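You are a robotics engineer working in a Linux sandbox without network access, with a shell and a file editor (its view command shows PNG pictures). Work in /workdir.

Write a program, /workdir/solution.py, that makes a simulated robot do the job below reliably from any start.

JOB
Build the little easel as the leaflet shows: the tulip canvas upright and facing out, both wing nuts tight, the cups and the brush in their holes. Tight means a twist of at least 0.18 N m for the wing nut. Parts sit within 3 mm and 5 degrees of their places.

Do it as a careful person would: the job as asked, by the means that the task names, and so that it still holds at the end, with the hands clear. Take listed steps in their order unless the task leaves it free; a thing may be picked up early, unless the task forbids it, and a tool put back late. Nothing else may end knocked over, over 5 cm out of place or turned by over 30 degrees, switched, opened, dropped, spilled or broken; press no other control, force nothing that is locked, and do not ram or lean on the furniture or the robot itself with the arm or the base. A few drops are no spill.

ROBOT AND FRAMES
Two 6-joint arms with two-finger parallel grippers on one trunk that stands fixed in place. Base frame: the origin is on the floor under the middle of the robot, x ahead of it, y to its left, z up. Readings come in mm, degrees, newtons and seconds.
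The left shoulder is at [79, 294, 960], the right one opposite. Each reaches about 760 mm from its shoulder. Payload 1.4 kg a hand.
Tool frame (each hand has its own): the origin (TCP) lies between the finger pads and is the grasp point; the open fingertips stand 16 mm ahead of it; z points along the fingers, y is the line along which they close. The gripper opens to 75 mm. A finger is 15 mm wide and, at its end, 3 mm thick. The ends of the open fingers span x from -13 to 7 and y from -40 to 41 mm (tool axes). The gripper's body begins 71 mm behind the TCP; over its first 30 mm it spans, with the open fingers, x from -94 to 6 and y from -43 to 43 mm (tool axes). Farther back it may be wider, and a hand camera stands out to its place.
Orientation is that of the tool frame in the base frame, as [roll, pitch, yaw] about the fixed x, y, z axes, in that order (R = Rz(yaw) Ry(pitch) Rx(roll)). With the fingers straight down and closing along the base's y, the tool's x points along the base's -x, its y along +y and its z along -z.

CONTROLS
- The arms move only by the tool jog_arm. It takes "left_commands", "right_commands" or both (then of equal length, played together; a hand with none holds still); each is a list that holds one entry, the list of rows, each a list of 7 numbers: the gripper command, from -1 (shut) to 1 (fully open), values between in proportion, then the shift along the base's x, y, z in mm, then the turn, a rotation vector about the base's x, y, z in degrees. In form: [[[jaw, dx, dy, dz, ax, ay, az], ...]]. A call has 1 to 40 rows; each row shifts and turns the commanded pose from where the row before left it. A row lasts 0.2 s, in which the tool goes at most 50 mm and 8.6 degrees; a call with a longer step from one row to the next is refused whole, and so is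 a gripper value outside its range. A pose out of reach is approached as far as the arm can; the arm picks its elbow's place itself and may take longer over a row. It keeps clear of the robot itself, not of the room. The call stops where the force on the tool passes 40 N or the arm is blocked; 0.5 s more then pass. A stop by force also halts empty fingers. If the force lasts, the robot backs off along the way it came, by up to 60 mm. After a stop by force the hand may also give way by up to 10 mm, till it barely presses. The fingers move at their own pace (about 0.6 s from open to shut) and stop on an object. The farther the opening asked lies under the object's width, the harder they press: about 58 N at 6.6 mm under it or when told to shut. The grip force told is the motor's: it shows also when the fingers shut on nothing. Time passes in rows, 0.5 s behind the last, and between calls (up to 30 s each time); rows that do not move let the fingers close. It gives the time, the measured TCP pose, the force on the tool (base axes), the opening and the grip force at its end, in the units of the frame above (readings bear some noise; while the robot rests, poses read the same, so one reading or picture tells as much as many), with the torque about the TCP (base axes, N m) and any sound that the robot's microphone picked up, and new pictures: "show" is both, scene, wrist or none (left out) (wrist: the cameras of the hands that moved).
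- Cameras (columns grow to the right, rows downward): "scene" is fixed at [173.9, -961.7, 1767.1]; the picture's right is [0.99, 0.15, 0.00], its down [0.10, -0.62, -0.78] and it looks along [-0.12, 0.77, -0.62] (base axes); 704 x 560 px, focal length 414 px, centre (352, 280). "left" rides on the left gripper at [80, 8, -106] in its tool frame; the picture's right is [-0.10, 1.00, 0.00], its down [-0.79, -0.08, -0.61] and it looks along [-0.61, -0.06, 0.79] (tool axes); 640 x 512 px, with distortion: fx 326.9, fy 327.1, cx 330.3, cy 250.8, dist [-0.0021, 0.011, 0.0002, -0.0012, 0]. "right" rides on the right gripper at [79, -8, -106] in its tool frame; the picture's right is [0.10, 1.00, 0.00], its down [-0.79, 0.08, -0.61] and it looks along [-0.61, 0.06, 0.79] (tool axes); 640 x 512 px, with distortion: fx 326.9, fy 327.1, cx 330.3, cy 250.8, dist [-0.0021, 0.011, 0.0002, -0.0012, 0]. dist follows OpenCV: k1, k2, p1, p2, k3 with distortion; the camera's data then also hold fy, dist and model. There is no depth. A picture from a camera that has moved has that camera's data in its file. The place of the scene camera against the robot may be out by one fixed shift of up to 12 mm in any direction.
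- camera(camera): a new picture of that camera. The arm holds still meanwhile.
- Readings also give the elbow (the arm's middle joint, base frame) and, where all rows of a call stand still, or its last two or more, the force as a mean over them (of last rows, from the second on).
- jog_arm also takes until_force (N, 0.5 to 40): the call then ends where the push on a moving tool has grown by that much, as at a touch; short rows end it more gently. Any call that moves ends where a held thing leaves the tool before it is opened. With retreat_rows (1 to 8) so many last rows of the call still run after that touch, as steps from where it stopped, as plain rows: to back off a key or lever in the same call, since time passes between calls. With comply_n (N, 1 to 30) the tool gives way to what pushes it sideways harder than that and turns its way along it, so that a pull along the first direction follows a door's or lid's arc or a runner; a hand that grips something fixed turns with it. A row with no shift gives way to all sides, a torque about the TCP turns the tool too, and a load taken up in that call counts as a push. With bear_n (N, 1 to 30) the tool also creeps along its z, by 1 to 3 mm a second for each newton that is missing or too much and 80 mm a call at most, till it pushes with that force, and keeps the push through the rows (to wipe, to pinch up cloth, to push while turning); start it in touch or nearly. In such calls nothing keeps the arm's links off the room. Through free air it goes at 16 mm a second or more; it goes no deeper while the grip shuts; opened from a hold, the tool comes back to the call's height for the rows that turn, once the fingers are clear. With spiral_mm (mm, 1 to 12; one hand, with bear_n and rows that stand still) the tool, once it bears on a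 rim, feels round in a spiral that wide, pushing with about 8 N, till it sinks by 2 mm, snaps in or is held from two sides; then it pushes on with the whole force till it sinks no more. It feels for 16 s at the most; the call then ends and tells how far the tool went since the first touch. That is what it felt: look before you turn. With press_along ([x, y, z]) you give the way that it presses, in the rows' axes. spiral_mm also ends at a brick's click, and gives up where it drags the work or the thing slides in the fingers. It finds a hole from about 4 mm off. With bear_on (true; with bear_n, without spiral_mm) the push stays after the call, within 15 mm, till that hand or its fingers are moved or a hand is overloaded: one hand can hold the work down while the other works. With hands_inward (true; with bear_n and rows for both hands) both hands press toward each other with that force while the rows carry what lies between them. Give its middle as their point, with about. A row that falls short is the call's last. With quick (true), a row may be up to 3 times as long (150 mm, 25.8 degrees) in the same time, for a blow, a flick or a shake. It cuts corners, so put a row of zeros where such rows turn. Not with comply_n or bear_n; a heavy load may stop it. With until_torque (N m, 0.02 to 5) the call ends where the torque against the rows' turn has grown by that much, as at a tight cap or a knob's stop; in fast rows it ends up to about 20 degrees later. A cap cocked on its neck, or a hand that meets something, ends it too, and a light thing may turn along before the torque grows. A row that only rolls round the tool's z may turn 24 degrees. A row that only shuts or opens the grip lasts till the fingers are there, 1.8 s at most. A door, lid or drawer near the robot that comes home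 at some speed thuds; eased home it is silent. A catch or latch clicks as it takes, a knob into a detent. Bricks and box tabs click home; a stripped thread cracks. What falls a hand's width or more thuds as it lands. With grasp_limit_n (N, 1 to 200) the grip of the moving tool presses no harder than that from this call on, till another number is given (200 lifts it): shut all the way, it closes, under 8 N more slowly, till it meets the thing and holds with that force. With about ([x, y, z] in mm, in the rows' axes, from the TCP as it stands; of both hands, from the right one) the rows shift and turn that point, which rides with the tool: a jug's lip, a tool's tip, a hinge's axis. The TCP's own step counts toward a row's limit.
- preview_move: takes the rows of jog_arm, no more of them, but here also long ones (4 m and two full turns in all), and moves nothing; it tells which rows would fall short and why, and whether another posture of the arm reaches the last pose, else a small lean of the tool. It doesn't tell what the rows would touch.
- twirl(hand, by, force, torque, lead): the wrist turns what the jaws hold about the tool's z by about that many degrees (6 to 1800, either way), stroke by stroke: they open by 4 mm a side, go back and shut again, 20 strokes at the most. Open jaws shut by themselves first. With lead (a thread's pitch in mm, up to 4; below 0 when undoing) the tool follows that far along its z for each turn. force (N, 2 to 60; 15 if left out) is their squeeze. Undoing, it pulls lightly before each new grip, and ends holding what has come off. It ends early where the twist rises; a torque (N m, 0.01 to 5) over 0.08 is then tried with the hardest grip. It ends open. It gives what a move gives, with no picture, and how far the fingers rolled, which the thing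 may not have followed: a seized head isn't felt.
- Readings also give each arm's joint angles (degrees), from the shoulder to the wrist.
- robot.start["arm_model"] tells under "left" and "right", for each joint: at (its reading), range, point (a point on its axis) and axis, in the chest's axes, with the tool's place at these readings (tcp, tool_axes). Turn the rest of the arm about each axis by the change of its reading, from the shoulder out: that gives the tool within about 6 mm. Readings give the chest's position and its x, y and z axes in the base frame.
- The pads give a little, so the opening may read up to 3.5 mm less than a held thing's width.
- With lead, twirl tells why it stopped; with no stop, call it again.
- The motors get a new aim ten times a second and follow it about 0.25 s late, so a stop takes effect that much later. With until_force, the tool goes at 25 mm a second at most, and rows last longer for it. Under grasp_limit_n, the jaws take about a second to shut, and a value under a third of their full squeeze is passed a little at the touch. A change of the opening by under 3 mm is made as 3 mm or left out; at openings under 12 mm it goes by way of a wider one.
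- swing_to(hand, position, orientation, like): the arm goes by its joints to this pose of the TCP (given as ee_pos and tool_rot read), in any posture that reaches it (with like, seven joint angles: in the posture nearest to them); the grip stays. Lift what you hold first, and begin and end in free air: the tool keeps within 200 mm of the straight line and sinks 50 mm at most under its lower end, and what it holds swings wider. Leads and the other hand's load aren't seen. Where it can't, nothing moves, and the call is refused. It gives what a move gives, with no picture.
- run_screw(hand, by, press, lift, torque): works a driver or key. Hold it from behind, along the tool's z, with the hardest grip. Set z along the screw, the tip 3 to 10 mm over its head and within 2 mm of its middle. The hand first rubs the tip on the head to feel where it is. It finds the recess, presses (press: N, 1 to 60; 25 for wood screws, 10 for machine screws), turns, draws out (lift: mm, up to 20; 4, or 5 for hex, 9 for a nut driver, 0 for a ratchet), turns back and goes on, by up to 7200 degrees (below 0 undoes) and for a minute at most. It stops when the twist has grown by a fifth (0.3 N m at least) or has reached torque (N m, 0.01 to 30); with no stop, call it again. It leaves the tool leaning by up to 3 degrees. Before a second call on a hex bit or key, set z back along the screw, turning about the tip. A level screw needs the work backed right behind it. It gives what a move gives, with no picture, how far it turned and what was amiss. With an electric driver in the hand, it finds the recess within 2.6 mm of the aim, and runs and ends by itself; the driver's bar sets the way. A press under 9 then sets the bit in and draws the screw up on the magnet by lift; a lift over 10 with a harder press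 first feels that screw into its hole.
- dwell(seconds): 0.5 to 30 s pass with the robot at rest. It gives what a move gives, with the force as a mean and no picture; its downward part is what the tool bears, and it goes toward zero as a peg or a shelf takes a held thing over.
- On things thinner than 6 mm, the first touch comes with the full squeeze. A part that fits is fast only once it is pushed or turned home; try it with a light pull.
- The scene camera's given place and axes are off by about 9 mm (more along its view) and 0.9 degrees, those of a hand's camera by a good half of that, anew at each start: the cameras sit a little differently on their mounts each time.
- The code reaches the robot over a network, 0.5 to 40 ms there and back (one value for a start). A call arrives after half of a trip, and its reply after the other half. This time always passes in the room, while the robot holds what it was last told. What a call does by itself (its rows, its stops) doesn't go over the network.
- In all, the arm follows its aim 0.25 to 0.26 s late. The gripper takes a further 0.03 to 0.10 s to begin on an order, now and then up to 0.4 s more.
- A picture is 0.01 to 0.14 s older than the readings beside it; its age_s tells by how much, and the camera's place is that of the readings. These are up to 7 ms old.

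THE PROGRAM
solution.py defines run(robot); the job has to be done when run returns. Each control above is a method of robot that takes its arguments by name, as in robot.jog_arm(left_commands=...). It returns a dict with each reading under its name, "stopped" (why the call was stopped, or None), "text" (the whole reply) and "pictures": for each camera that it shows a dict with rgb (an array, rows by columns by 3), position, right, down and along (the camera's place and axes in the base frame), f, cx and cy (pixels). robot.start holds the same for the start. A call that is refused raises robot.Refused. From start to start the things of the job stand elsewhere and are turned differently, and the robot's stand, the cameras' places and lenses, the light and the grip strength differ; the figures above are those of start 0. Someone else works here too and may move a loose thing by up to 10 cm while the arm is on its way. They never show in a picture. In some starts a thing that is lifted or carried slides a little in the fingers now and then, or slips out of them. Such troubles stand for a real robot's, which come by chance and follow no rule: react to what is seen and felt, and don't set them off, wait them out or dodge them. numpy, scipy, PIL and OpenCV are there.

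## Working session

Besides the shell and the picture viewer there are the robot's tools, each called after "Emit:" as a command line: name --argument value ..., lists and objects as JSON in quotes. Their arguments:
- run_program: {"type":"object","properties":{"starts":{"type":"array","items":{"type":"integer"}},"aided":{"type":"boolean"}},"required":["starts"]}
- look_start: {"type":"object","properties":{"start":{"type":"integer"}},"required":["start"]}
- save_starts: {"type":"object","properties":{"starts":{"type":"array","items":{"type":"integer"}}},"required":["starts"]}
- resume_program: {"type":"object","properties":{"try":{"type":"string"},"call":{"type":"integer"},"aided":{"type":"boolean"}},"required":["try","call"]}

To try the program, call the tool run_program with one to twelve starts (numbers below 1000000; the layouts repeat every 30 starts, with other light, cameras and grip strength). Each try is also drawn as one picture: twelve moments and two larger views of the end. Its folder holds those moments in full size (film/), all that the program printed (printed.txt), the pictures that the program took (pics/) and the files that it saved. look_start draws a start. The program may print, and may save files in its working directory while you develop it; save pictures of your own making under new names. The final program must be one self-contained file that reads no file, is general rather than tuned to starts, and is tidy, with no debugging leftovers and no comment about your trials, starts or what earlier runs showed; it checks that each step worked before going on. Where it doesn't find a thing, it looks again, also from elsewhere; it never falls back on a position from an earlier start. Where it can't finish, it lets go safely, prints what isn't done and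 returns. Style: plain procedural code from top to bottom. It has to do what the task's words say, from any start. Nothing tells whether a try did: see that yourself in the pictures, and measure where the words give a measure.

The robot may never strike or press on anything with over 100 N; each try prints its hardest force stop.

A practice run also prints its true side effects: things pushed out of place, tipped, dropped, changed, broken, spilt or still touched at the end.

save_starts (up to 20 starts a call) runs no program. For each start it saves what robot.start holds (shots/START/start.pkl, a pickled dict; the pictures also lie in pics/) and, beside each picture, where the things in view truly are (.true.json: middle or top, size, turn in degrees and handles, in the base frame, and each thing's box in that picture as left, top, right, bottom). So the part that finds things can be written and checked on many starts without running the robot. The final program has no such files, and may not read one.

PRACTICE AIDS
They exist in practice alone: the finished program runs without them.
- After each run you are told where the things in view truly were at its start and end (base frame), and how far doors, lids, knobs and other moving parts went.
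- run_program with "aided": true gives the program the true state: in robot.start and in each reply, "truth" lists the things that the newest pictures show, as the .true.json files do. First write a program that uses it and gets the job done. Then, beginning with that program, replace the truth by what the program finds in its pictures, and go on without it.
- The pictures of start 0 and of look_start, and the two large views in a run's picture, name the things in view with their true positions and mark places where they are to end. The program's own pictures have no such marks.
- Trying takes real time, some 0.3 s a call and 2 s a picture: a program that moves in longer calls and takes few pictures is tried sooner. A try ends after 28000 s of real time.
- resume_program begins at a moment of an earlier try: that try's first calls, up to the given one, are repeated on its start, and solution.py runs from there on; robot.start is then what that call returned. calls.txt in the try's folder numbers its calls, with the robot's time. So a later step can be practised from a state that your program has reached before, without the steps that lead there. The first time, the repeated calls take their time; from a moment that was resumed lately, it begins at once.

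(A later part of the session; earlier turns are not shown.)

```bash
cd /workdir && sed -n 420,800p src/work.py
```

```text
            if first:
                return first
    return move


HOLDERS = ('rack', 'stand', 'leaflet')
STORED = ('canvas', 'washer', 'brush')
# What the hands need free round the easel: before it, and at its sides till the pegs are in.
ELBOW_ROOM = np.array([[(-130, -230, 12), (130, 0, 200)], [(-215, -70, -8), (215, 130, 200)]])
HOVER = 45.0


# ---------------------------------------------------------------- taking and putting

def retreat(hand, distance=HOVER):
    """Draws the open hand straight back to where it has most room."""
    T, boxes = tool(hand), obstacles(hand)
    ways = unit([UP, UP - T[:3, 2], -T[:3, 2], -T[:3, 2] * [1, 1, 0.2]])
    q, slack = solve_arm(hand, frame(ways * np.linspace(0.15, 1, 6)[:, None, None] * distance) @ T)
    free = clearance(hand, q.reshape(-1, 6), opening(hand), boxes).reshape(6, -1)
    score = np.minimum(free.min(0), 3) * 10 + free[-1] + 10 * np.minimum(slack.min(0), 0)
    S['goal'][hand] = T
    glide(hand, frame(ways[score.argmax()] * distance) @ T, 8)


def close_look(move, up, width):
    """Hovers over the part, and gives the move's tool pose anew for where the part is seen to be."""
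    hand, name, thing = move['hand'], move['name'], S['things'][move['name']]
    park(OTHER[hand])
    roomy = clearance(hand, solve_arm(hand, frame([0.7 * up, up]) @ move['T'])[0], 75, obstacles(hand)).min() > 8
    S['failed'].append(move)
    travel(hand, frame(up) @ move['T'], 75 if roomy else width)
    view = tinted(look(hand))
    result = sight(view, name, 21)
    if result['support'] < 0.7 and 'hunted' in thing:
        higher = sight(view, name, 36, 4, 7)
        result = higher if higher['support'] > max(result['support'] + 0.2, 0.65) else result
    if result['count'] < 25:
        result = sight(tinted(look_at(hand, name, 170)), name, 21)
        travel(hand, frame(up) @ move['T'], width)
    if result['support'] < (0.7 if np.ptp(bounds(thing['model'])) > 60 else 0.55) - 0.15 * ('hunted' in thing):
        S['doubts'].add(name)
        raise Trouble('the ' + name + ' is not where it was')
    S['failed'].pop()
    before, slid = thing['pose'], gap(thing['pose'], result['pose'])
    thing['pose'] = nudged(before, slid[[0, 1, 5]])
    return shift(z=slid[2]) @ thing['pose'] @ inv(before) @ move['T']


def push(move):
    """Sets the shut fingers down behind the part and pushes it over the table."""
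    hand, name, path, up = (move[key] for key in ('hand', 'name', 'path', 'up'))
    T, thing, ahead = close_look(move, up, 0), S['things'][name], unit(path[-1] - path[-2])
    glide(hand, frame(up) @ T, width=0)
    settle(hand, T, (0, 0, 16), 1.2, tries=3, step=6)
    drive(hand, frame(path) @ T, ahead * KINDS[thing['kind']]['weight'] / 2, pace=(5, 3))
    log('pushed along', path[-1], gap(T, tool(hand)))
    S['doubts'].add(name)
    S['failed'].append(move)
    glide(hand, frame(-7 * ahead) @ S['goal'][hand], 4)
    thing['pose'] = move['motion'] @ thing['pose']
    retreat(hand, 30)


def grasp(move):
    """Takes hold of a part as planned, after a close look at it. Gives the way up from there."""
    hand, name, grip, askew = (move[key] for key in ('hand', 'name', 'grip', 'askew'))
    thing = S['things'][name]
    kind, up = KINDS[thing['kind']], way_up(thing['kind'], move['T'], askew)
    T = close_look(move, up, wide(thing['kind'], askew))
    S['failed'].append(move)
    glide(hand, frame(up * 0.6) @ T, width=wide(thing['kind'], askew))
    settle(hand, frame(6 * unit(up)) @ T, PAD[:3, 3], 1.2, tries=3)
    settle(hand, T, PAD[:3, 3], 0.8, tries=3)
    if grip['dip']:
        glide(hand, shift(z=-grip['dip']) @ T, 1.5)
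    set_grip(hand, 0, 2, grasp_limit_n=kind.get('force', 200))
    log('gripped', name, opening(hand), S['now'][hand + '_gripper_force'], off_by(hand, T, PAD[:3, 3]))
    if not grip['width'] - 4.5 < opening(hand) < (wide(thing['kind'], askew) - 4 if askew else grip['width'] + 2 + 3 * (name == 'base')):
        set_grip(hand, wide(thing['kind'], askew))
        S['doubts'].add(name)
        raise Trouble('the fingers missed the ' + name)
    S['failed'].pop()
    pose = inv(grip['pose'])
    slid = gap(pose @ frame(kind['middle']), inv(tool(hand)) @ T @ pose @ frame(kind['middle'])) * [1, 0, 1, 0, 1, 0]
    pose = frame(apply(pose, kind['middle']) + slid[:3], rot(slid[3:]) @ pose[:3, :3]) @ inv(frame(kind['middle']))
    S['held'] = dict(S['things'].pop(name), name=name, hand=hand, pose=pose, taken=pose, weight=kind['weight'],
                     width=min(opening(hand), grip['width'] - 2), source=thing['pose'])
    return up


def pick(move):
    hand, up = move['hand'], grasp(move)
    if move['askew']:
        relax(hand)
    load, lifts = load_of(hand), frame(np.array([[0.3], [0.5], [0.75], [1]]) * up) @ S['goal'][hand]
    free = room(apply(lifts, load[:, :3]), load[:, 3], scenery({})) > 4
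    glide(hand, lifts[max(np.cumprod(free).sum() - 1, 0)], 8)
    log('lifted', gap(S['goal'][hand], tool(hand)))


def let_go(hand):
    held, S['held'] = S['held'], None
    drive(hand, [S['goal'][hand]] * 3, width=min(opening(hand) + 10, 75))
    return held


def put_down(hand, pose):
    """Sets the held part down on the table at pose; if it meets something early for the second time, it is left there."""
    held = S['held']
    T = pose @ inv(held['pose'])
    travel(hand, shift(z=HOVER) @ T)
    try:
        settle(hand, shift(z=6) @ T, PAD[:3, 3], 1.5, tries=2)
        glide(hand, shift(z=-1) @ T, 3)
    except Trouble:
        if S['held'] is None or 'balked' not in held:
            held['balked'] = True
            raise
        S['doubts'].add(held['name'])
    let_go(hand)
    S['things'][held['name']] = new_thing(held['kind'], pose)
    retreat(hand)


def easel_parts(step):
    """The model, in the base's frame, of what the step's part fits into, and how well its place is known.

    The uprights have play, so only the edges near the mouth count for what goes onto them.
    """
    model, mouths = built(S['done']), apply(frame(step['out'] * step['lead']) @ step['goal'], np.array(step['tips'], float))
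    height = mouths[0, 2]
    if height <= 0:
        model = S['things']['base']['model']
    else:
        near = (norm(model['points'][:, None] - mouths).min(1) < 55) & (model['points'][:, 2] > 0.1)
        rods = [rod for rod in model['rods'] if norm(rod[0] - mouths).min() < 55]
        model = dict(model, rods=rods, **{key: model[key][near] for key in ('points', 'tangents', 'ids')})
    play = 1.5 + height / 100
    return model, known_about(frame(mouths.mean(0)), (play, play, 1.0), (0.3, 0.3, 0.3 + play / 5))


def around(view):
    """What may hide the held part and what may hide its mate, placed in the view."""
    held, back = S['held'], inv(view['pose'])
    hand, W = back @ tool(held['hand']), back @ S['things']['base']['pose']
    others = [(thing['model'], back @ thing['pose']) for name, thing in S['things'].items()
              if name != 'base' and norm(thing['pose'][:2, 3] - S['things']['base']['pose'][:2, 3]) < 330]
    if view['hand'] != held['hand']:
        others.append((bulky(round(opening(held['hand'])), held['hand']), hand))
    return others + [(S['things']['base']['model'], W)], others + [(held['model'], hand @ held['pose'])]


def slop(C, point):
    """The spread, in a model's frame, that a fit has beyond its own reckoning: most along the line of sight."""
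    line = (inv(C)[:3, 3] - point) * 0.008
    spread = np.diag(np.square([0.1] * 3 + [0.15] * 3))
    spread[:3, :3] += np.outer(line, line)
    return spread


def edge_info(view, model, C, others):
    """What the model's edges would tell about its pose in the view; a sliver of it counts for little."""
    points, tangents, _ = contour(view, model, C, others)
    if len(points) < 8:
        return np.zeros((6, 6))
    J = slope(view, C, points, image_edges(view, C, points, tangents)[1])
    return J.T @ J / 4 * min(len(points) / 50, 1) ** 8


def watch(step, goal):
    """Takes the free hand to a new place from which its camera best sees the held part meet its place."""
    held, W = S['held'], S['things']['base']['pose']
    hand, mate, easel_known = OTHER[held['hand']], *easel_parts(step)
    tips = np.array(step['tips'], float)
    point = apply(W @ frame(step['out'] * step['lead']) @ goal, tips.mean(0))
    boxes = obstacles(hand)
    for T in (way_in(step, goal, 0), way_in(step, goal, step['lead'])):
        boxes += arm_boxes(held['hand'], solve_arm(held['hand'], T)[0], 75, load_of(held['hand']), 20)
    options = np.concatenate([lookouts(hand, point, distance, boxes)[:25] for distance in (200, 250, 310)])
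    part = tool(held['hand']) @ held['pose']
    own = unit((inv(part) @ camera_pose(held['hand'], angles(held['hand'])))[:3, 3] - tips.mean(0))
    known = np.diag(1 / np.square([2.0] * 6))
    known[:3, :3] += (np.eye(3) - np.outer(own, own)) / 0.6 ** 2
    across = np.diag([1, 0.1, 0.1] if step['kind'] == 'canvas' else 1 - 0.8 * np.abs(step['out']))
    doubts = []
    for T in options:
        view = dict(S['blank'][hand], pose=T @ S['mount'][hand])
        for_part, for_mate = around(view)
        C, E, X = inv(view['pose']) @ part, inv(view['pose']) @ W, adjoint(inv(part) @ W)
        spread = X @ np.linalg.inv(edge_info(view, mate, E, for_mate) + easel_known) @ X.T + slop(C, tips.mean(0))
        info = edge_info(view, held['model'], C, for_part)
        spread = np.linalg.inv(known + np.linalg.solve(np.eye(6) + info @ spread, info))
        at_tips = [across @ goal[:3, :3] @ adjoint(frame(-tip))[:3] for tip in tips]
        doubts.append(np.sqrt(max(np.trace(A @ spread @ A.T) for A in at_tips)) + 0.5 * np.exp(-norm(gap(tool(hand), T)[:3]) / 70))
    for k in np.argsort(doubts)[:4]:
        try:
            travel(hand, options[k], 75)
            log('watch', len(options), np.sort(doubts)[[0, len(doubts) // 2]], options[k][:3, 3])
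            return [hand]
        except Trouble:
            continue
    return []


def see_base(view, reach=5):
    """Fits the base to the view, near where it was last seen."""
    base = S['things']['base']
    prior, others = inv(view['pose']) @ base['pose'], in_front(view, 'base')
    start = best_shift(view, base['model'], prior, reach, others)
    result = fit(view, base['model'], start, [6, 6, 1.5, 0.3, 0.3, 2], others, (4, 2.5, 1.5, 1, 0.8), prior)
    result['pose'] = view['pose'] @ result['C']
    log_fit(view, 'base', base['model'], result, others, gap(base['pose'], result['pose']))
    return result


def follow_base(views, reach=5):
    """Notes where the base has been pushed to, if it has. True if it was seen."""
    base = S['things']['base']
    good = [r for r in (see_base(view, reach) for view in views) if r['support'] > 0.65 and r['count'] > 70]
    if good:
        moved = np.average([gap(base['pose'], r['pose'])[[0, 1, 5]] for r in good], 0, [r['count'] ** 2 for r in good])
        if norm(moved[:2]) > 2.5 or abs(moved[2]) > 0.6:
            log('easel moved', moved)
            base['pose'] = nudged(base['pose'], moved)
    return len(good) > 0


def see_mate(view, step, others):
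    """Fits the part of the easel that the step's part goes into."""
    mate, known = easel_parts(step)
    prior = inv(view['pose']) @ S['things']['base']['pose']
    starts = (prior, best_shift(view, mate, prior, 9, others))
    result = max((fit(view, mate, start, known, others, (3, 2, 1.5, 1, 0.8), prior) for start in starts), key=lambda r: r['support'])
    log_fit(view, 'mate', mate, result, others, untwist(inv(prior) @ result['C']))
    return result


def known_about(T, shifts, turns):
    """A prior in a model's frame, from spreads along and about the axes of a frame T in it."""
    back = adjoint(inv(T))
    return back.T @ np.diag(1 / np.square([*shifts, *turns])) @ back


def evidence(result, prior, hold, spread, least=0):
    """What a fit's edges alone tell about the change from its prior, given a further spread: a weight and a pull."""
    damp = np.linalg.inv(np.eye(6) + result['info'] @ spread) * (result['support'] > 0.45 and result['count'] > least)
    return damp @ result['info'], damp @ (result['info'] + hold) @ untwist(inv(prior) @ result['C'])


def see_held(view, others):
    """Fits the held part in its own hand's view, and follows it if it has slid between the pads."""
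    held = S['held']
    to_camera = inv(view['pose']) @ tool(held['hand'])
    prior, pads = to_camera @ held['taken'], inv(held['taken']) @ PAD
    hold = known_about(pads, (1, 0.25, 1), (0.4, 0.7, 0.4))
    result = fit(view, held['model'], prior, hold, others, (2.5, 1.5, 1, 0.8))
    if result['support'] < (0.5 if result['count'] < 80 else 0.75):
        loose = known_about(pads, (4, 0.4, 4), (0.7, 6, 0.7))
        starts = [prior @ pads @ shift(x, 0, z) @ ry(turn) @ inv(pads) for x, z, turn in SLIDES]
        best = max((fit(view, held['model'], start, loose, others, prior=prior) for start in starts), key=lambda r: r['support'])
        if best['support'] > max(result['support'] + 0.15, 0.65):
            log('slid in the hand', result['support'], best['support'], untwist(inv(prior @ pads) @ best['C'] @ pads))
            prior, hold = best['C'], hold / 4
            held.update(taken=inv(to_camera) @ prior, slid=True)
            result = fit(view, held['model'], prior, hold, others, (1.5, 1, 0.8))
    log_fit(view, 'held ' + held['name'], held['model'], result, others, untwist(inv(prior @ pads) @ result['C'] @ pads))
    return result['support'], hold, *evidence(result, prior, hold, slop(prior, pads[:3, 3]))


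SLIDES = [(0, 0, 0), (0, 0, 4), (4, 0, 0), (-4, 0, 0), (0, 0, 6), (0, 0, -6), (0, 0, 13), (0, 0, -13)]


def line_up(step, hands):
    """Measures how the held part stands to its place in the easel, with the cameras of these hands, its own first.

    Two small errors are weighed, both in the part's frame: of the hand against the easel, and of the part in the hand.
    True if the part was seen in the hand.
    """
    held, views = S['held'], [look(hand) for hand in hands]
    seen = follow_base(views)
    W, tip = S['things']['base']['pose'], np.mean(step['tips'], 0)
    known = easel_parts(step)[1]
    support, hold, weight, own_pull = see_held(views[0], around(views[0])[0])
    X = inv(W) @ tool(held['hand']) @ held['taken']
    total, pull, both = np.zeros((12, 12)), np.concatenate([np.zeros(6), own_pull]), np.hstack([np.eye(6)] * 2)
    total[:6, :6], total[6:, 6:] = known_about(inv(held['taken']), (2.5, 2.5, 2.5), (0.5, 0.5, 0.5)), hold + weight
    for view in views:
        for_part, for_mate = around(view)
        prior = inv(view['pose']) @ W
        mate = see_mate(view, step, for_mate)
        seen |= mate['support'] > 0.4
        if view is views[0]:
            weight, more = evidence(mate, prior, known, slop(prior, apply(X, tip)))
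            total[:6, :6] += adjoint(X).T @ weight @ adjoint(X)
            pull[:6] -= adjoint(X).T @ more
        elif mate['support'] > 0.45:
            so_far, A = both @ np.linalg.solve(total, pull), adjoint(inv(X))
            spread = A @ np.linalg.inv(mate['info'] + known) @ A.T + slop(mate['C'] @ X, tip)
            hold = np.linalg.inv(both @ np.linalg.solve(total, both.T) + spread) / 2
            prior = mate['C'] @ X @ twist(so_far)
            starts = (prior, mate['C'] @ inv(W) @ tool(held['hand']) @ held['pose'])
            part = max((fit(view, held['model'], start, hold, for_part, (3, 2, 1.5, 1, 0.8), prior) for start in starts),
                       key=lambda r: r['support'])
            log_fit(view, held['name'], held['model'], part, for_part, untwist(inv(prior) @ part['C']))
            if 'slid' in held and part['support'] < 0.58:
                raise Trouble('the ' + held['name'] + ' has slid in the fingers')
            weight, more = evidence(part, prior, hold, spread, 27)
            total += both.T @ weight @ both
            pull += both.T @ (more + weight @ so_far)
    if not seen:
        S['doubts'].add('base')
        raise Trouble('the easel is not where it was')
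    change = np.linalg.solve(total, pull)
    log('line_up', change, np.sqrt(np.diag(both @ np.linalg.solve(total, both.T))))
    held['pose'] = held['taken'] @ twist(both @ change)
    return support > 0.5


def ramp(keys):
    """Rows between key rows; the first number of a key tells how many rows lead to it."""
    keys = np.array(keys, float)
    return np.concatenate([keys[:1, 1:]] + [np.linspace(a[1:], b[1:], int(b[0]) + 1)[1:] for a, b in zip(keys, keys[1:])])


def leaning(step, goal, signs):
    """The tool's poses, forces and bearing points that work a part in: it lands leaning, so that one edge dips into the
    hole, slides till that edge meets the hole's wall, and is then set straight."""
    held, W = S['held'], S['things']['base']['pose']
    out = W[:3, :3] @ step['out']
    u, v = signs[0] * W[:3, 0], signs[1] * np.cross(out, W[:3, 0])
    mouth = frame(out * step['lead']) @ W @ goal @ inv(held['pose'])
    tips = apply(held['pose'], np.array(step['tips'], float))
    first = tips[(apply(mouth, tips) @ u).argmax()]
    lean, swing = (5.0, 0.0) if len(tips) == 1 else (3.0, 1.3)
    # rows, lean to u and to v, swing of the far tip, slide along u and v, height, force along u and v, press, way to the middle
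    k = ramp([(0, lean, 5, -swing, -2.2, -2.2, 5, 0, 0, 0, 0), (4, lean, 5, -swing, -2.2, -2.2, -1.5, 0, 0, 0, 0),
              (2, lean, 5, -swing, -2.2, -2.2, -1.5, 0, 0, 1, 0), (6, lean, 5, -swing, 1.2, 1.2, -1.5, 0.7, 0.7, 1, 0),
              (2, lean, 5, -swing, 1.2, 1.2, -3, 0.7, 0.7, 1.2, 0), (5, 0, 5, -swing, 0, 1.2, -4, 0, 0.7, 1.2, 1),
              (5, 0, 5, swing, 0, 1.2, -4, 0, 0.7, 1.2, 1), (5, 0, 0, 0, 0, 0, -5, 0, 0, 1.5, 1),
              (2, 0.7, 0, 0, 0, 0, -5, 0, 0, 1.8, 1), (2, -0.7, -1, 0, 0, 0, -5, 0, 0, 1.8, 1), (2, 0, 0, 0, 0, 0, -5, 0, 0, 1.8, 1)])
    k[:, 5] = np.maximum(k[:, 5], -0.9 / stiffness(held['hand'], mouth, first, out))
    u2, v2, pivot = step['sense'] * u, step['sense'] * v, apply(mouth, first)
    turns = rot(k[:, :3] @ [np.cross(out, u), np.cross(out, v), np.cross(v2, u)])
    poses = frame(pivot + k[:, 3:6] @ [u2, v2, out], turns) @ frame(-pivot) @ mouth
    return poses, k[:, 6:9] @ [u2, v2, -out], first + k[:, 9:] * (tips.mean(0) - first)


def height_of(step, goal):
    """How far the held part's tips still are from home, the farthest of them."""
    held, W = S['held'], S['things']['base']['pose']
    tips = np.array(step['tips'], float)
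    return ((apply(inv(W) @ tool(held['hand']) @ held['pose'], tips) - apply(goal, tips)) @ step['out']).max()


def way_in(step, goal, height):
    """The tool's pose with the held part so high over its home."""
    return S['things']['base']['pose'] @ frame(step['out'] * height) @ goal @ inv(S['held']['pose'])


def turned(T, point, turns):
    """The tool's pose turned about one of its points by each of the rotation vectors."""
    return frame(apply(T, point), rot(turns)) @ frame(-apply(T, point)) @ T


def relax(hand):
    """Takes the strain off a hand that is held fast."""
    for _ in range(2):
        drive(hand, [tool(hand)] * 2)


def press_home(step, goal, hands):
    """Pushes the entered part home, harder and with a wiggle where it sticks. True if it got there."""
    held, W = S['held'], S['things']['base']['pose']
    hand, out, tip = held['hand'], W[:3, :3] @ step['out'], apply(held['pose'], np.mean(step['tips'], 0))
    before = height_of(step, goal)
    S['goal'][hand] = way_in(step, goal, max(min(before, step['lead'] - 5), 0))
    for height in (before - 12, -1) if before > 16 else (-1,):
        glide(hand, way_in(step, goal, height), 6, push=-out * step['force'][0] / 2, point=tip)
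        log('home?', height_of(step, goal), off_by(hand, way_in(step, goal, 0), tip))
        if height_of(step, goal) > max(before - 4, 12):
```

```bash
cd /workdir && sed -n 800,1160p src/work.py
```

```text
        if height_of(step, goal) > max(before - 4, 12):
            return False
    T = way_in(step, goal, 0)
    wiggle = np.array([(1, 0), (0, 1), (-1, 0), (0, -1), (0, 0), (0, 0)]) @ [W[:3, 0], np.cross(out, W[:3, 0])] * 0.8
    for force in step['force']:
        drive(hand, turned(T, tip, wiggle), -out * force, tip, (6, 2))
        log('pushed', force, height_of(step, goal), off_by(hand, T, tip), gap(T, tool(hand))[3:], S['now'][hand + '_force'])
        if height_of(step, goal) < 0.8:
            break
    drive(hand, [way_in(step, goal, min(height_of(step, goal), 0))] * 2, -out / 2, tip, (6, 2))
    log('eased', height_of(step, goal), off_by(hand, T, tip))
    return height_of(step, goal) < (6.5 if step['kind'] in ('cup', 'brush') else 3.3)


def centre_home(step, goal, hands):
    """Stands the canvas down in the middle of the groove, along which it can slide. True if it got there."""
    held, along = S['held'], S['things']['base']['pose'][:3, 0]
    hand, lead, floor = held['hand'], 0.0, 0.0
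    for attempt in range(10):
        S['goal'][hand], T = tool(hand), frame(along * lead) @ way_in(step, goal, floor)
        settle(hand, shift(z=4) @ T, held['pose'][:3, 3], 1.0, tries=2)
        drive(hand, shift(z=np.array([2, 0, -1, -1, -1])) @ T, -np.array([0, 0, 0, 1, 2])[:, None] * UP, held['pose'][:3, 3])
        line_up(step, hands)
        aside = off_by(hand, way_in(step, goal, 0), held['pose'][:3, 3]) @ along
        log('aside', aside, height_of(step, goal))
        if abs(aside) < 0.6 + 0.1 * attempt or height_of(step, goal) > 6.5:
            return height_of(step, goal) < 6.5
        lead, floor = lead - aside / 2, np.clip(height_of(step, goal) - 1.5, 0, 3)
    return False


def caught(step, goal, hands):
    """True if the nut is seen to have sunk far enough onto its stud for the thread to hold it."""
    line_up(step, hands)
    log('caught?', height_of(step, goal))
    return height_of(step, goal) < step['lead'] - 2.6


def drop_home(step, goal, hands):
    """Lowers the washer till the fingertips are just over the crossbar. True if it is seen to be on the stud."""
    held = S['held']
    S['goal'][held['hand']] = way_in(step, goal, height_of(step, goal))
    glide(held['hand'], way_in(step, goal, 4), 2)
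    seen = line_up(step, hands)
    off = off_by(held['hand'], way_in(step, goal, 0), held['pose'][:3, 3])
    log('home?', seen, off, (tool(held['hand']) @ held['pose'])[2, 2])
    return seen and norm(off[:2]) < 8 and off[2] < 8.8


def twist_in(step, goal, hands):
    """Twists the entered peg on, under a push that the loose base can bear. True if it is far enough in to stay."""
    held = S['held']
    hand, out, tip = held['hand'], S['things']['base']['pose'][:3, :3] @ step['out'], apply(held['pose'], step['tips'][0])
    for force in step['force']:
        k = ramp([(0, 0, force / 2), (2, 0, force)] + [(3, 8, force), (3, -8, force)] * 4 + [(3, 0, force)])
        drive(hand, turned(way_in(step, goal, max(height_of(step, goal) - 2, 0)), tip, k[:, :1] * out), -k[:, 1:] * out, tip)
        drive(hand, [way_in(step, goal, height_of(step, goal))] * 3)
        line_up(step, hands)
        depth = step['lead'] - height_of(step, goal)
        log('twisted', force, depth, off_by(hand, way_in(step, goal, 0), tip))
        if not 1.5 < depth < 6:
            break
    return depth > 4.8


def enter(step, goal, signs):
    """Leans the held part into the mouth of its place, and follows it a little if it gives way."""
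    hand, (poses, forces, points) = S['held']['hand'], leaning(step, goal, signs)
    settle(hand, poses[0], points[0], 1.0, S['things']['base']['pose'][:3, :3] @ step['out'], 3)
    if not drive(hand, poses[1:], forces[1:], points[1:]):
        raise Trouble('the ' + hand + ' arm was stopped at the easel')
    for _ in range(2):
        if 1 < step['lead'] - height_of(step, goal) < step['bite']:
            log('probe', height_of(step, goal) - step['lead'])
            drive(hand, [way_in(step, goal, height_of(step, goal) - 1.5)] * 2, forces[-1], points[-1])


def insert(step, goal, hands):
    """Works the held part into the mouth of its place and then home."""
    held, lead = S['held'], step['lead']
    hand, out = held['hand'], S['things']['base']['pose'][:3, :3] @ step['out']
    strokes = np.array([leaning(step, goal, signs)[0][[0, 6, 14, 24]] for signs in step['leans']])
    q, slack = solve_arm(hand, strokes)
    free = clearance(hand, q.reshape(-1, 6), opening(hand), obstacles(hand)).reshape(slack.shape)
    ease = np.minimum(slack.min(1), 6) + np.minimum(free.min(1), 3) * 2
    order = [int(k) for k in np.argsort(-ease) if ease[k] > min(ease.max() - 2, 4)]
    log('leans', slack.min(1), free.min(1), order)
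    for attempt in range(12):
        settle(hand, way_in(step, goal, lead + 6), apply(held['pose'], np.mean(step['tips'], 0)), 1.5, out, 2)
        if attempt % 3 == 2:
            hands[1:] = watch(step, goal) or hands[1:]
        line_up(step, hands)
        if height_of(step, goal) > lead - step['bite']:
            enter(step, goal, step['leans'][order[attempt % len(order)]])
        log('entered?', attempt, height_of(step, goal) - lead)
        if height_of(step, goal) < lead - step['bite'] and step['finish'](step, goal, hands):
            return
        drive(hand, [tool(hand)] * 2)
    raise Trouble('the ' + held['name'] + ' did not go in')


def bring(step, goal):
    """Takes the held part to just before its place, and the other hand to where it can watch. Gives the hands that see it."""
    hand = S['held']['hand']
    travel(hand, S['things']['base']['pose'] @ frame(step['hover']) @ goal @ inv(S['held']['pose']))
    hands = [hand] + watch(step, goal)
    line_up(step, hands)
    return hands


# ---------------------------------------------------------------- checking a fitted part, and pinching a peg home

def see_fitted(view, name, step):
    """How the part that was let go sits in the easel, or None if the view doesn't show it there; and the easel's pose."""
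    thing = S['things'][name]
    follow_base([view])
    thing['pose'] = S['things']['base']['pose'] @ thing['seat']
    mate, slide = see_mate(view, step, in_front(view, 'base')), 4 * (step['kind'] == 'peg')
    prior, others = mate['C'] @ thing['seat'], in_front(view, name)
    hold = firmness(thing['seat'], 1.2 + slide * np.abs(step['out']), (1.5, 1.5, 1.5))
    starts = [mate['C'] @ frame(step['out'] * way * slide) @ thing['seat'] for way in {0, -1, 1, -2, -3, 2} if slide or way == 0]
    part = max((fit(view, thing['model'], start, hold, others, (3, 2, 1.5, 1, 0.8)) for start in starts), key=lambda r: r['support'])
    seat, line = inv(mate['C']) @ part['C'], unit(apply(inv(mate['C']), (0, 0, 0)) - thing['seat'][:3, 3])
    off = gap(thing['seat'], seat)[:3] * (1 - np.abs(step['out']) * (slide > 0))
    log_fit(view, 'placed ' + name, thing['model'], part, others, gap(step['goal'], seat))
    log('placed', name, view['hand'], mate['support'], part['count'], part['support'], gap(step['goal'], seat)[:3], norm(off - line * (off @ line)))
    there = part['support'] > 0.56 and part['count'] > 20 and norm(off - line * (off @ line)) < 3
    return seat if there else None, view['pose'] @ mate['C']


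def stands_straight(name):
    """True unless one of the hands' cameras shows the brush leaning in its hole."""
    views = [tinted(look(hand)) for hand in SIDE]
    return all((view['pose'] @ sight(view, name, 4)['C'])[2, 2] > np.cos(np.radians(2.7)) for view in views)


def is_there(name, step):
    """True if a hand's camera shows the part in its place, from where the hands are or from another side."""
    hands = [S['things'][name]['by'], OTHER[S['things'][name]['by']]] * 3
    for turn in range(step['kind'] == 'canvas', 6):
        if see_fitted(look(hands[turn]) if turn < 2 else look_at(hands[turn], name, 160 + 20 * turn), name, step)[0] is not None:
            return step['kind'] != 'brush' or stands_straight(name)
    return False


PINCH = np.array([-3.0, 0.0, 7.0])


def pinch_costs(hand, step, things, least=2):
    """The least cost of setting the fingers before a peg and behind its upright, first straight and then askew.

    Gives that cost and, in the base's frame, the tool's two poses; the hand comes from the upright's outer side.
    """
    outward = 90 - 90 * np.sign(step['goal'][0, 3])
    flip, pitch, roll, askew = np.array([(180 * (pitch > 0), pitch, roll, askew) for pitch in (-46, -50, -55, -60, 60, 63)
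                                         for roll in (0, -4, 4) for askew in (-33, 33)]).T
    poses = np.array([step['goal'] @ shift(y=-4) @ rx(roll) @ rz(outward + flip + turn) @ ry(-pitch) @ frame(R=DOWN) @ frame(-PINCH)
                      for turn in np.outer([0, 1, 1 / 3, 2 / 3], askew)])
    stations = np.concatenate([poses, shift(y=-8) @ poses[:1], shift(y=-8) @ poses[:1] @ shift(z=-30), poses[1:] @ shift(z=-30)])
    cost = effort(hand, things['base']['pose'] @ stations, 75, scenery(things), least) + np.abs(roll) / 4 + (pitch > 0)
    return cost.min(), poses[:2, cost.argmin()]


def pinch(hand, end, width):
    """Shuts the fingers bit by bit from that opening on, while the tool goes to end, and opens them again."""
    poses = np.concatenate([[S['goal'][hand]] * 3, between(S['goal'][hand], end, 10), [end] * 4])
    S['goal'][hand] = end
    send(hand, forward(hand, beyond(hand, solve_arm(hand, poses)[0])), ramp([(0, width + 8), (3, width), (10, 29), (3, 25)])[:, 0], grasp_limit_n=200)
    log('pinched', opening(hand), S['now'][hand + '_gripper_force'], gap(end, tool(hand)))
    set_grip(hand, 68)


def pinch_home(name, step):
    """Squeezes the entered peg into its upright. True once it is seen to be home.

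    The straight pinch ends when the peg's tip comes out behind and meets the finger; the askew one leaves room for the tip,
    and a last straight one sets the peg square again.
    """
    costs, poses = both_hands(pinch_costs, step, S['things'])
    log('pinch', costs)
    if np.isinf(costs.min()):
        raise Trouble('there is no room to press the ' + name + ' home')
    hand, (straight, askew) = list(SIDE)[costs.argmin()], poses[costs.argmin()]
    park(OTHER[hand])
    travel(hand, S['things']['base']['pose'] @ shift(y=-6) @ straight @ shift(z=-30), 75)
    for attempt in range(5):
        seat, W = see_fitted(look(hand), name, step)
        log_truth(name)
        if seat is not None:
            S['things'][name]['seat'] = seat
        proud = (S['things'][name]['seat'] - step['goal'])[:3, 3] @ step['out']
        if seat is not None and proud < 1.5 + 0.3 * attempt or seat is None and attempt > 0:
            break
        if proud > 6:
            settle(hand, W @ shift(y=1 - proud / 2) @ straight, PINCH, 1.5, tries=2, width=75)
            pinch(hand, W @ shift(y=-1) @ straight, 38 + proud)
        glide(hand, W @ straight)
        settle(hand, W @ shift(y=-1) @ askew, PINCH, 1.5, tries=2)
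        pinch(hand, W @ askew, 44)
        glide(hand, W @ shift(y=2) @ straight)
        pinch(hand, S['goal'][hand], 46)
        glide(hand, W @ straight @ shift(z=-30), width=75)
    return seat is not None and proud < 2.7


# ---------------------------------------------------------------- tightening a wing nut

def wrench_costs(hand, step, things, least=2, ends=np.arange(0, 360, 15), span=90):
    """The least cost of turning a nut on its stud by span degrees, so that the grip ends at one of these yaws; that grip and yaw."""
    W, G = things['base']['pose'], grip_poses('nut')
    stations = np.array([shift(z=z) @ rz(turn) for z in (3, 9) for turn in np.linspace(-8, span + 6, 5)] + [shift(z=35) @ rz(span)])
    T = frame(apply(W, step['goal'][:3, 3])) @ rz(ends)[:, None] @ stations[:, None, None] @ G
    others = boxes_of(block(-22, 22, -22, 22, 0, 24), W @ shift(-2 * step['goal'][0, 3]) @ step['goal'])
    cost = effort(hand, T.reshape(len(T), -1, 4, 4), 46, scenery(things) + others, least).reshape(T.shape[1:3])
    cost += own_costs('nut') + distrust(hand, T[0])
    turn, grip = np.unravel_index(cost.argmin(), cost.shape)
    return cost.min(), G[grip], ends[turn]


def reach_nut(name, step, ends, span):
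    """Takes the hand that can best turn the nut so to just over it. Gives that hand, its grip and the yaw to end at, or None."""
    costs, grips, ends = both_hands(wrench_costs, step, without(name), 2, ends, span)
    log('wrench', costs, ends)
    if np.isinf(costs.min()):
        return None
    hand, grip, end = list(SIDE)[costs.argmin()], grips[costs.argmin()], ends[costs.argmin()]
    at = S['things']['base']['pose'] @ S['things'][name]['seat']
    S['failed'].append(dict(hand=hand, T=frame(at[:3, 3]) @ rz(end - 8) @ grip))
    park(OTHER[hand])
    travel(hand, frame(at[:3, 3] + 25 * UP) @ rz(end + span) @ grip, 46)
    return hand, grip, end


def note_nut(name, pose):
    S['things'][name].update(pose=pose, seat=inv(S['things']['base']['pose']) @ pose)


def see_nut(hand, name, sure=0.62):
    """Notes where the nut stands and how it is turned; other turns are tried unless the fit is sure. True if it is there."""
    view, pose = look(hand), S['things']['base']['pose'] @ S['things'][name]['seat']
    prior = inv(view['pose']) @ pose
    best = fit(view, NUT, best_shift(view, NUT, prior, 6), [2, 2, 1, 0.5, 0.5, 1.5], (), (3, 2, 1.5, 1, 0.8), prior)
    if best['support'] < sure:
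        starts = [best_shift(view, NUT, prior @ rz(turn), 12) for turn in range(0, 180, 12)]
        other = max((fit(view, NUT, start, [3, 3, 1, 0.5, 0.5, 5]) for start in starts), key=lambda r: r['support'])
        best = other if other['support'] > best['support'] + 0.04 else best
    seen = view['pose'] @ best['C']
    log_fit(view, 'nut', NUT, best, (), gap(pose, seen))
    note_nut(name, frame(seen[:3, 3]) @ rz(yaw_of(seen)) if best['support'] > 0.55 else pose)
    return best['support'] > 0.55


def grip_nut(hand, name, grip, yaw):
    """Shuts the fingers on the nut with the grip at that yaw. Gives the nut's place."""
    at = frame(S['things'][name]['pose'][:3, 3])
    settle(hand, at @ rz(yaw) @ grip, inv(grip)[:3, 3], 1.2, tries=2)
    set_grip(hand, 0, 2, grasp_limit_n=200)
    return at


def free_nut(hand, name, grip, start, then=()):
    """Opens the fingers and goes on through the poses then. Notes how far they have turned the nut since that yaw."""
    thing, turn = S['things'][name], wrap(start - yaw_of(tool(hand) @ inv(grip)))
    note_nut(name, thing['pose'] @ rz(-turn))
    thing['turned'] = thing.get('turned', 0) + turn
    S['failed'] = S['failed'] if turn < 20 else []
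    drive(hand, [tool(hand)] * 3 + list(then), pace=(30, 8), width=46)


def twist_on(hand):
    """The clockwise torque (N m) of the fingers, from how far the soft joints trail their command."""
    q = angles(hand)
    J = leverage(hand, q, PAD[:3, 3]) / STIFFNESS[:, None]
    usual = np.diag(np.square(0.25 / np.array([5, 5, 5, 0.08, 0.08, 2])))
    return -np.linalg.solve(J.T @ J + usual, J.T @ (joints(hand, S['aim'][hand])[0] - q))[5]


def run_down(name, step):
    """Gives the nut quarter turns, held by its hub and by its wing tips in turn, till it bites. False if it isn't on the stud."""
    plan, misses = reach_nut(name, step, np.arange(0, 360, 15), 90), 0
    if plan is None:
        raise Trouble('there is no room to turn the ' + name)
    hand, grip, end = plan
    for stroke in range(32):
        seen = see_nut(hand, name)
        start = min(end + 12 + (yaw_of(S['things'][name]['pose']) - end - 12) % 90, end + 96)
        at = grip_nut(hand, name, grip, start)
        misses = misses + 1 if opening(hand) < 9 else 0
        free = misses or drive(hand, at @ rz(np.linspace(start, end, 13)[1:]) @ grip, pace=(30, 8), until_torque=0.15)
        yaw = end + wrap(yaw_of(tool(hand) @ inv(grip)) - end)
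        log('stroke', start - end, yaw - end, opening(hand), twist_on(hand))
        if misses > 2 or not misses and (not free or yaw > end + 1.3):
            break
        free_nut(hand, name, grip, start, at @ rz(np.linspace(yaw, end + 90, 13)) @ grip)
    relax(hand)
    free_nut(hand, name, grip, start)
    retreat(hand, 25)
    return see_nut(hand, name, 1) or seen or not misses


def tighten(name, step):
    """Turns the nut on bit by bit, by its wing tips or else by its hub. True once it takes about twice the twist asked for."""
    before = yaw_of(S['things'][name]['pose'])
    for across, span, width in ((94, 30, 26), (0, 60, 9)):
        plan = reach_nut(name, step, before + across - span - np.array([0, 180]), span)
        if plan:
            break
    else:
        return False
    hand, grip, end = plan
    see_nut(hand, name)
    start = end + span + np.clip(wrap(yaw_of(S['things'][name]['pose']) - before, 180), -6, 6)
    at, twists, tight = grip_nut(hand, name, grip, start), [0, 0, 0], False
    for yaw in np.arange(start - 3, end - 7, -3):
        if tight or opening(hand) < width or not drive(hand, [at @ rz(yaw) @ grip] * 3):
            break
        twists.append(twist_on(hand))
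        log('tighten', start - yaw, opening(hand), twists[-1], S['now'][hand + '_ft_torque'][2])
        tight = (twists[-1] > 0.42 or min(twists[-4:]) > 0.32) and S['now'][hand + '_ft_torque'][2] > 0.2
    relax(hand)
    free_nut(hand, name, grip, start)
    retreat(hand, 25)
    see_nut(hand, name, 1)
    return tight


def screw_down(name, step):
    """Runs the nut down and tightens it. False if it isn't on the stud."""
    for attempt in range(9):
        if attempt % 3 == 0 and not run_down(name, step):
            return False
        if tighten(name, step) and S['things'][name]['turned'] > 1200:
            log('screwed', S['things'][name]['turned'])
            return True
    raise Trouble('the ' + name + ' could not be tightened')


# ---------------------------------------------------------------- the leaflet's steps

def step(kind, place, lead, hover, tips=((0, 0, 0),), out=UP, force=(2.5, 5, 10), sense=1, bite=3.2, finish=press_home,
         leans=((1, 1), (1, -1), (-1, -1), (-1, 1))):
    return dict(kind=kind, goal=shift(*place), lead=lead, hover=np.array(hover, float), tips=tips, out=np.array(out, float),
                force=force, sense=sense, bite=bite, finish=finish, leans=leans)


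ENDS = [(x, 0, 0) for x in POSTS]
ONE_WAY = ((1, -1), (-1, -1))
STEPS = ([step('upright', (x, 35, 0), 18, (0, 0, 48), [(0, 0, -18)]) for x in POSTS[::-1]]
         + [step('peg', (x, 27.2, 22), 20, (0, -42, 18), [(0, 20, 0)], (0, -1, 0), (2.5, 3, 3.5),
                 bite=1.2, finish=twist_in, leans=ONE_WAY) for x in POSTS]
         + [step('ledge', (0, 35, 29), 131, (0, 0, 178), ENDS, sense=-1),
            step('canvas', (-0.7, 16.3, 42), 13, (0, -22, 42), ENDS, finish=centre_home, leans=ONE_WAY),
            step('clamp', (0, 35, 132), 28, (0, 0, 75), ENDS, sense=-1),
            step('crossbar', (0, 35, 160), 23, (0, 0, 48), ENDS, sense=-1)]
         + [step('washer', (x, 35, 172), 11, (0, 0, 36), sense=-1, bite=2.8, finish=drop_home) for x in POSTS]
         + [step('nut', (x, 35, 174), 9, (0, 0, 34), sense=-1, bite=0.8, finish=caught) for x in POSTS]
         + [step('cup', (x, -50, -20), 20, (0, 0, 48)) for x in (-45, 45)] + [step('brush', (103, -48, -20), 20, (0, 0, 48))])
```

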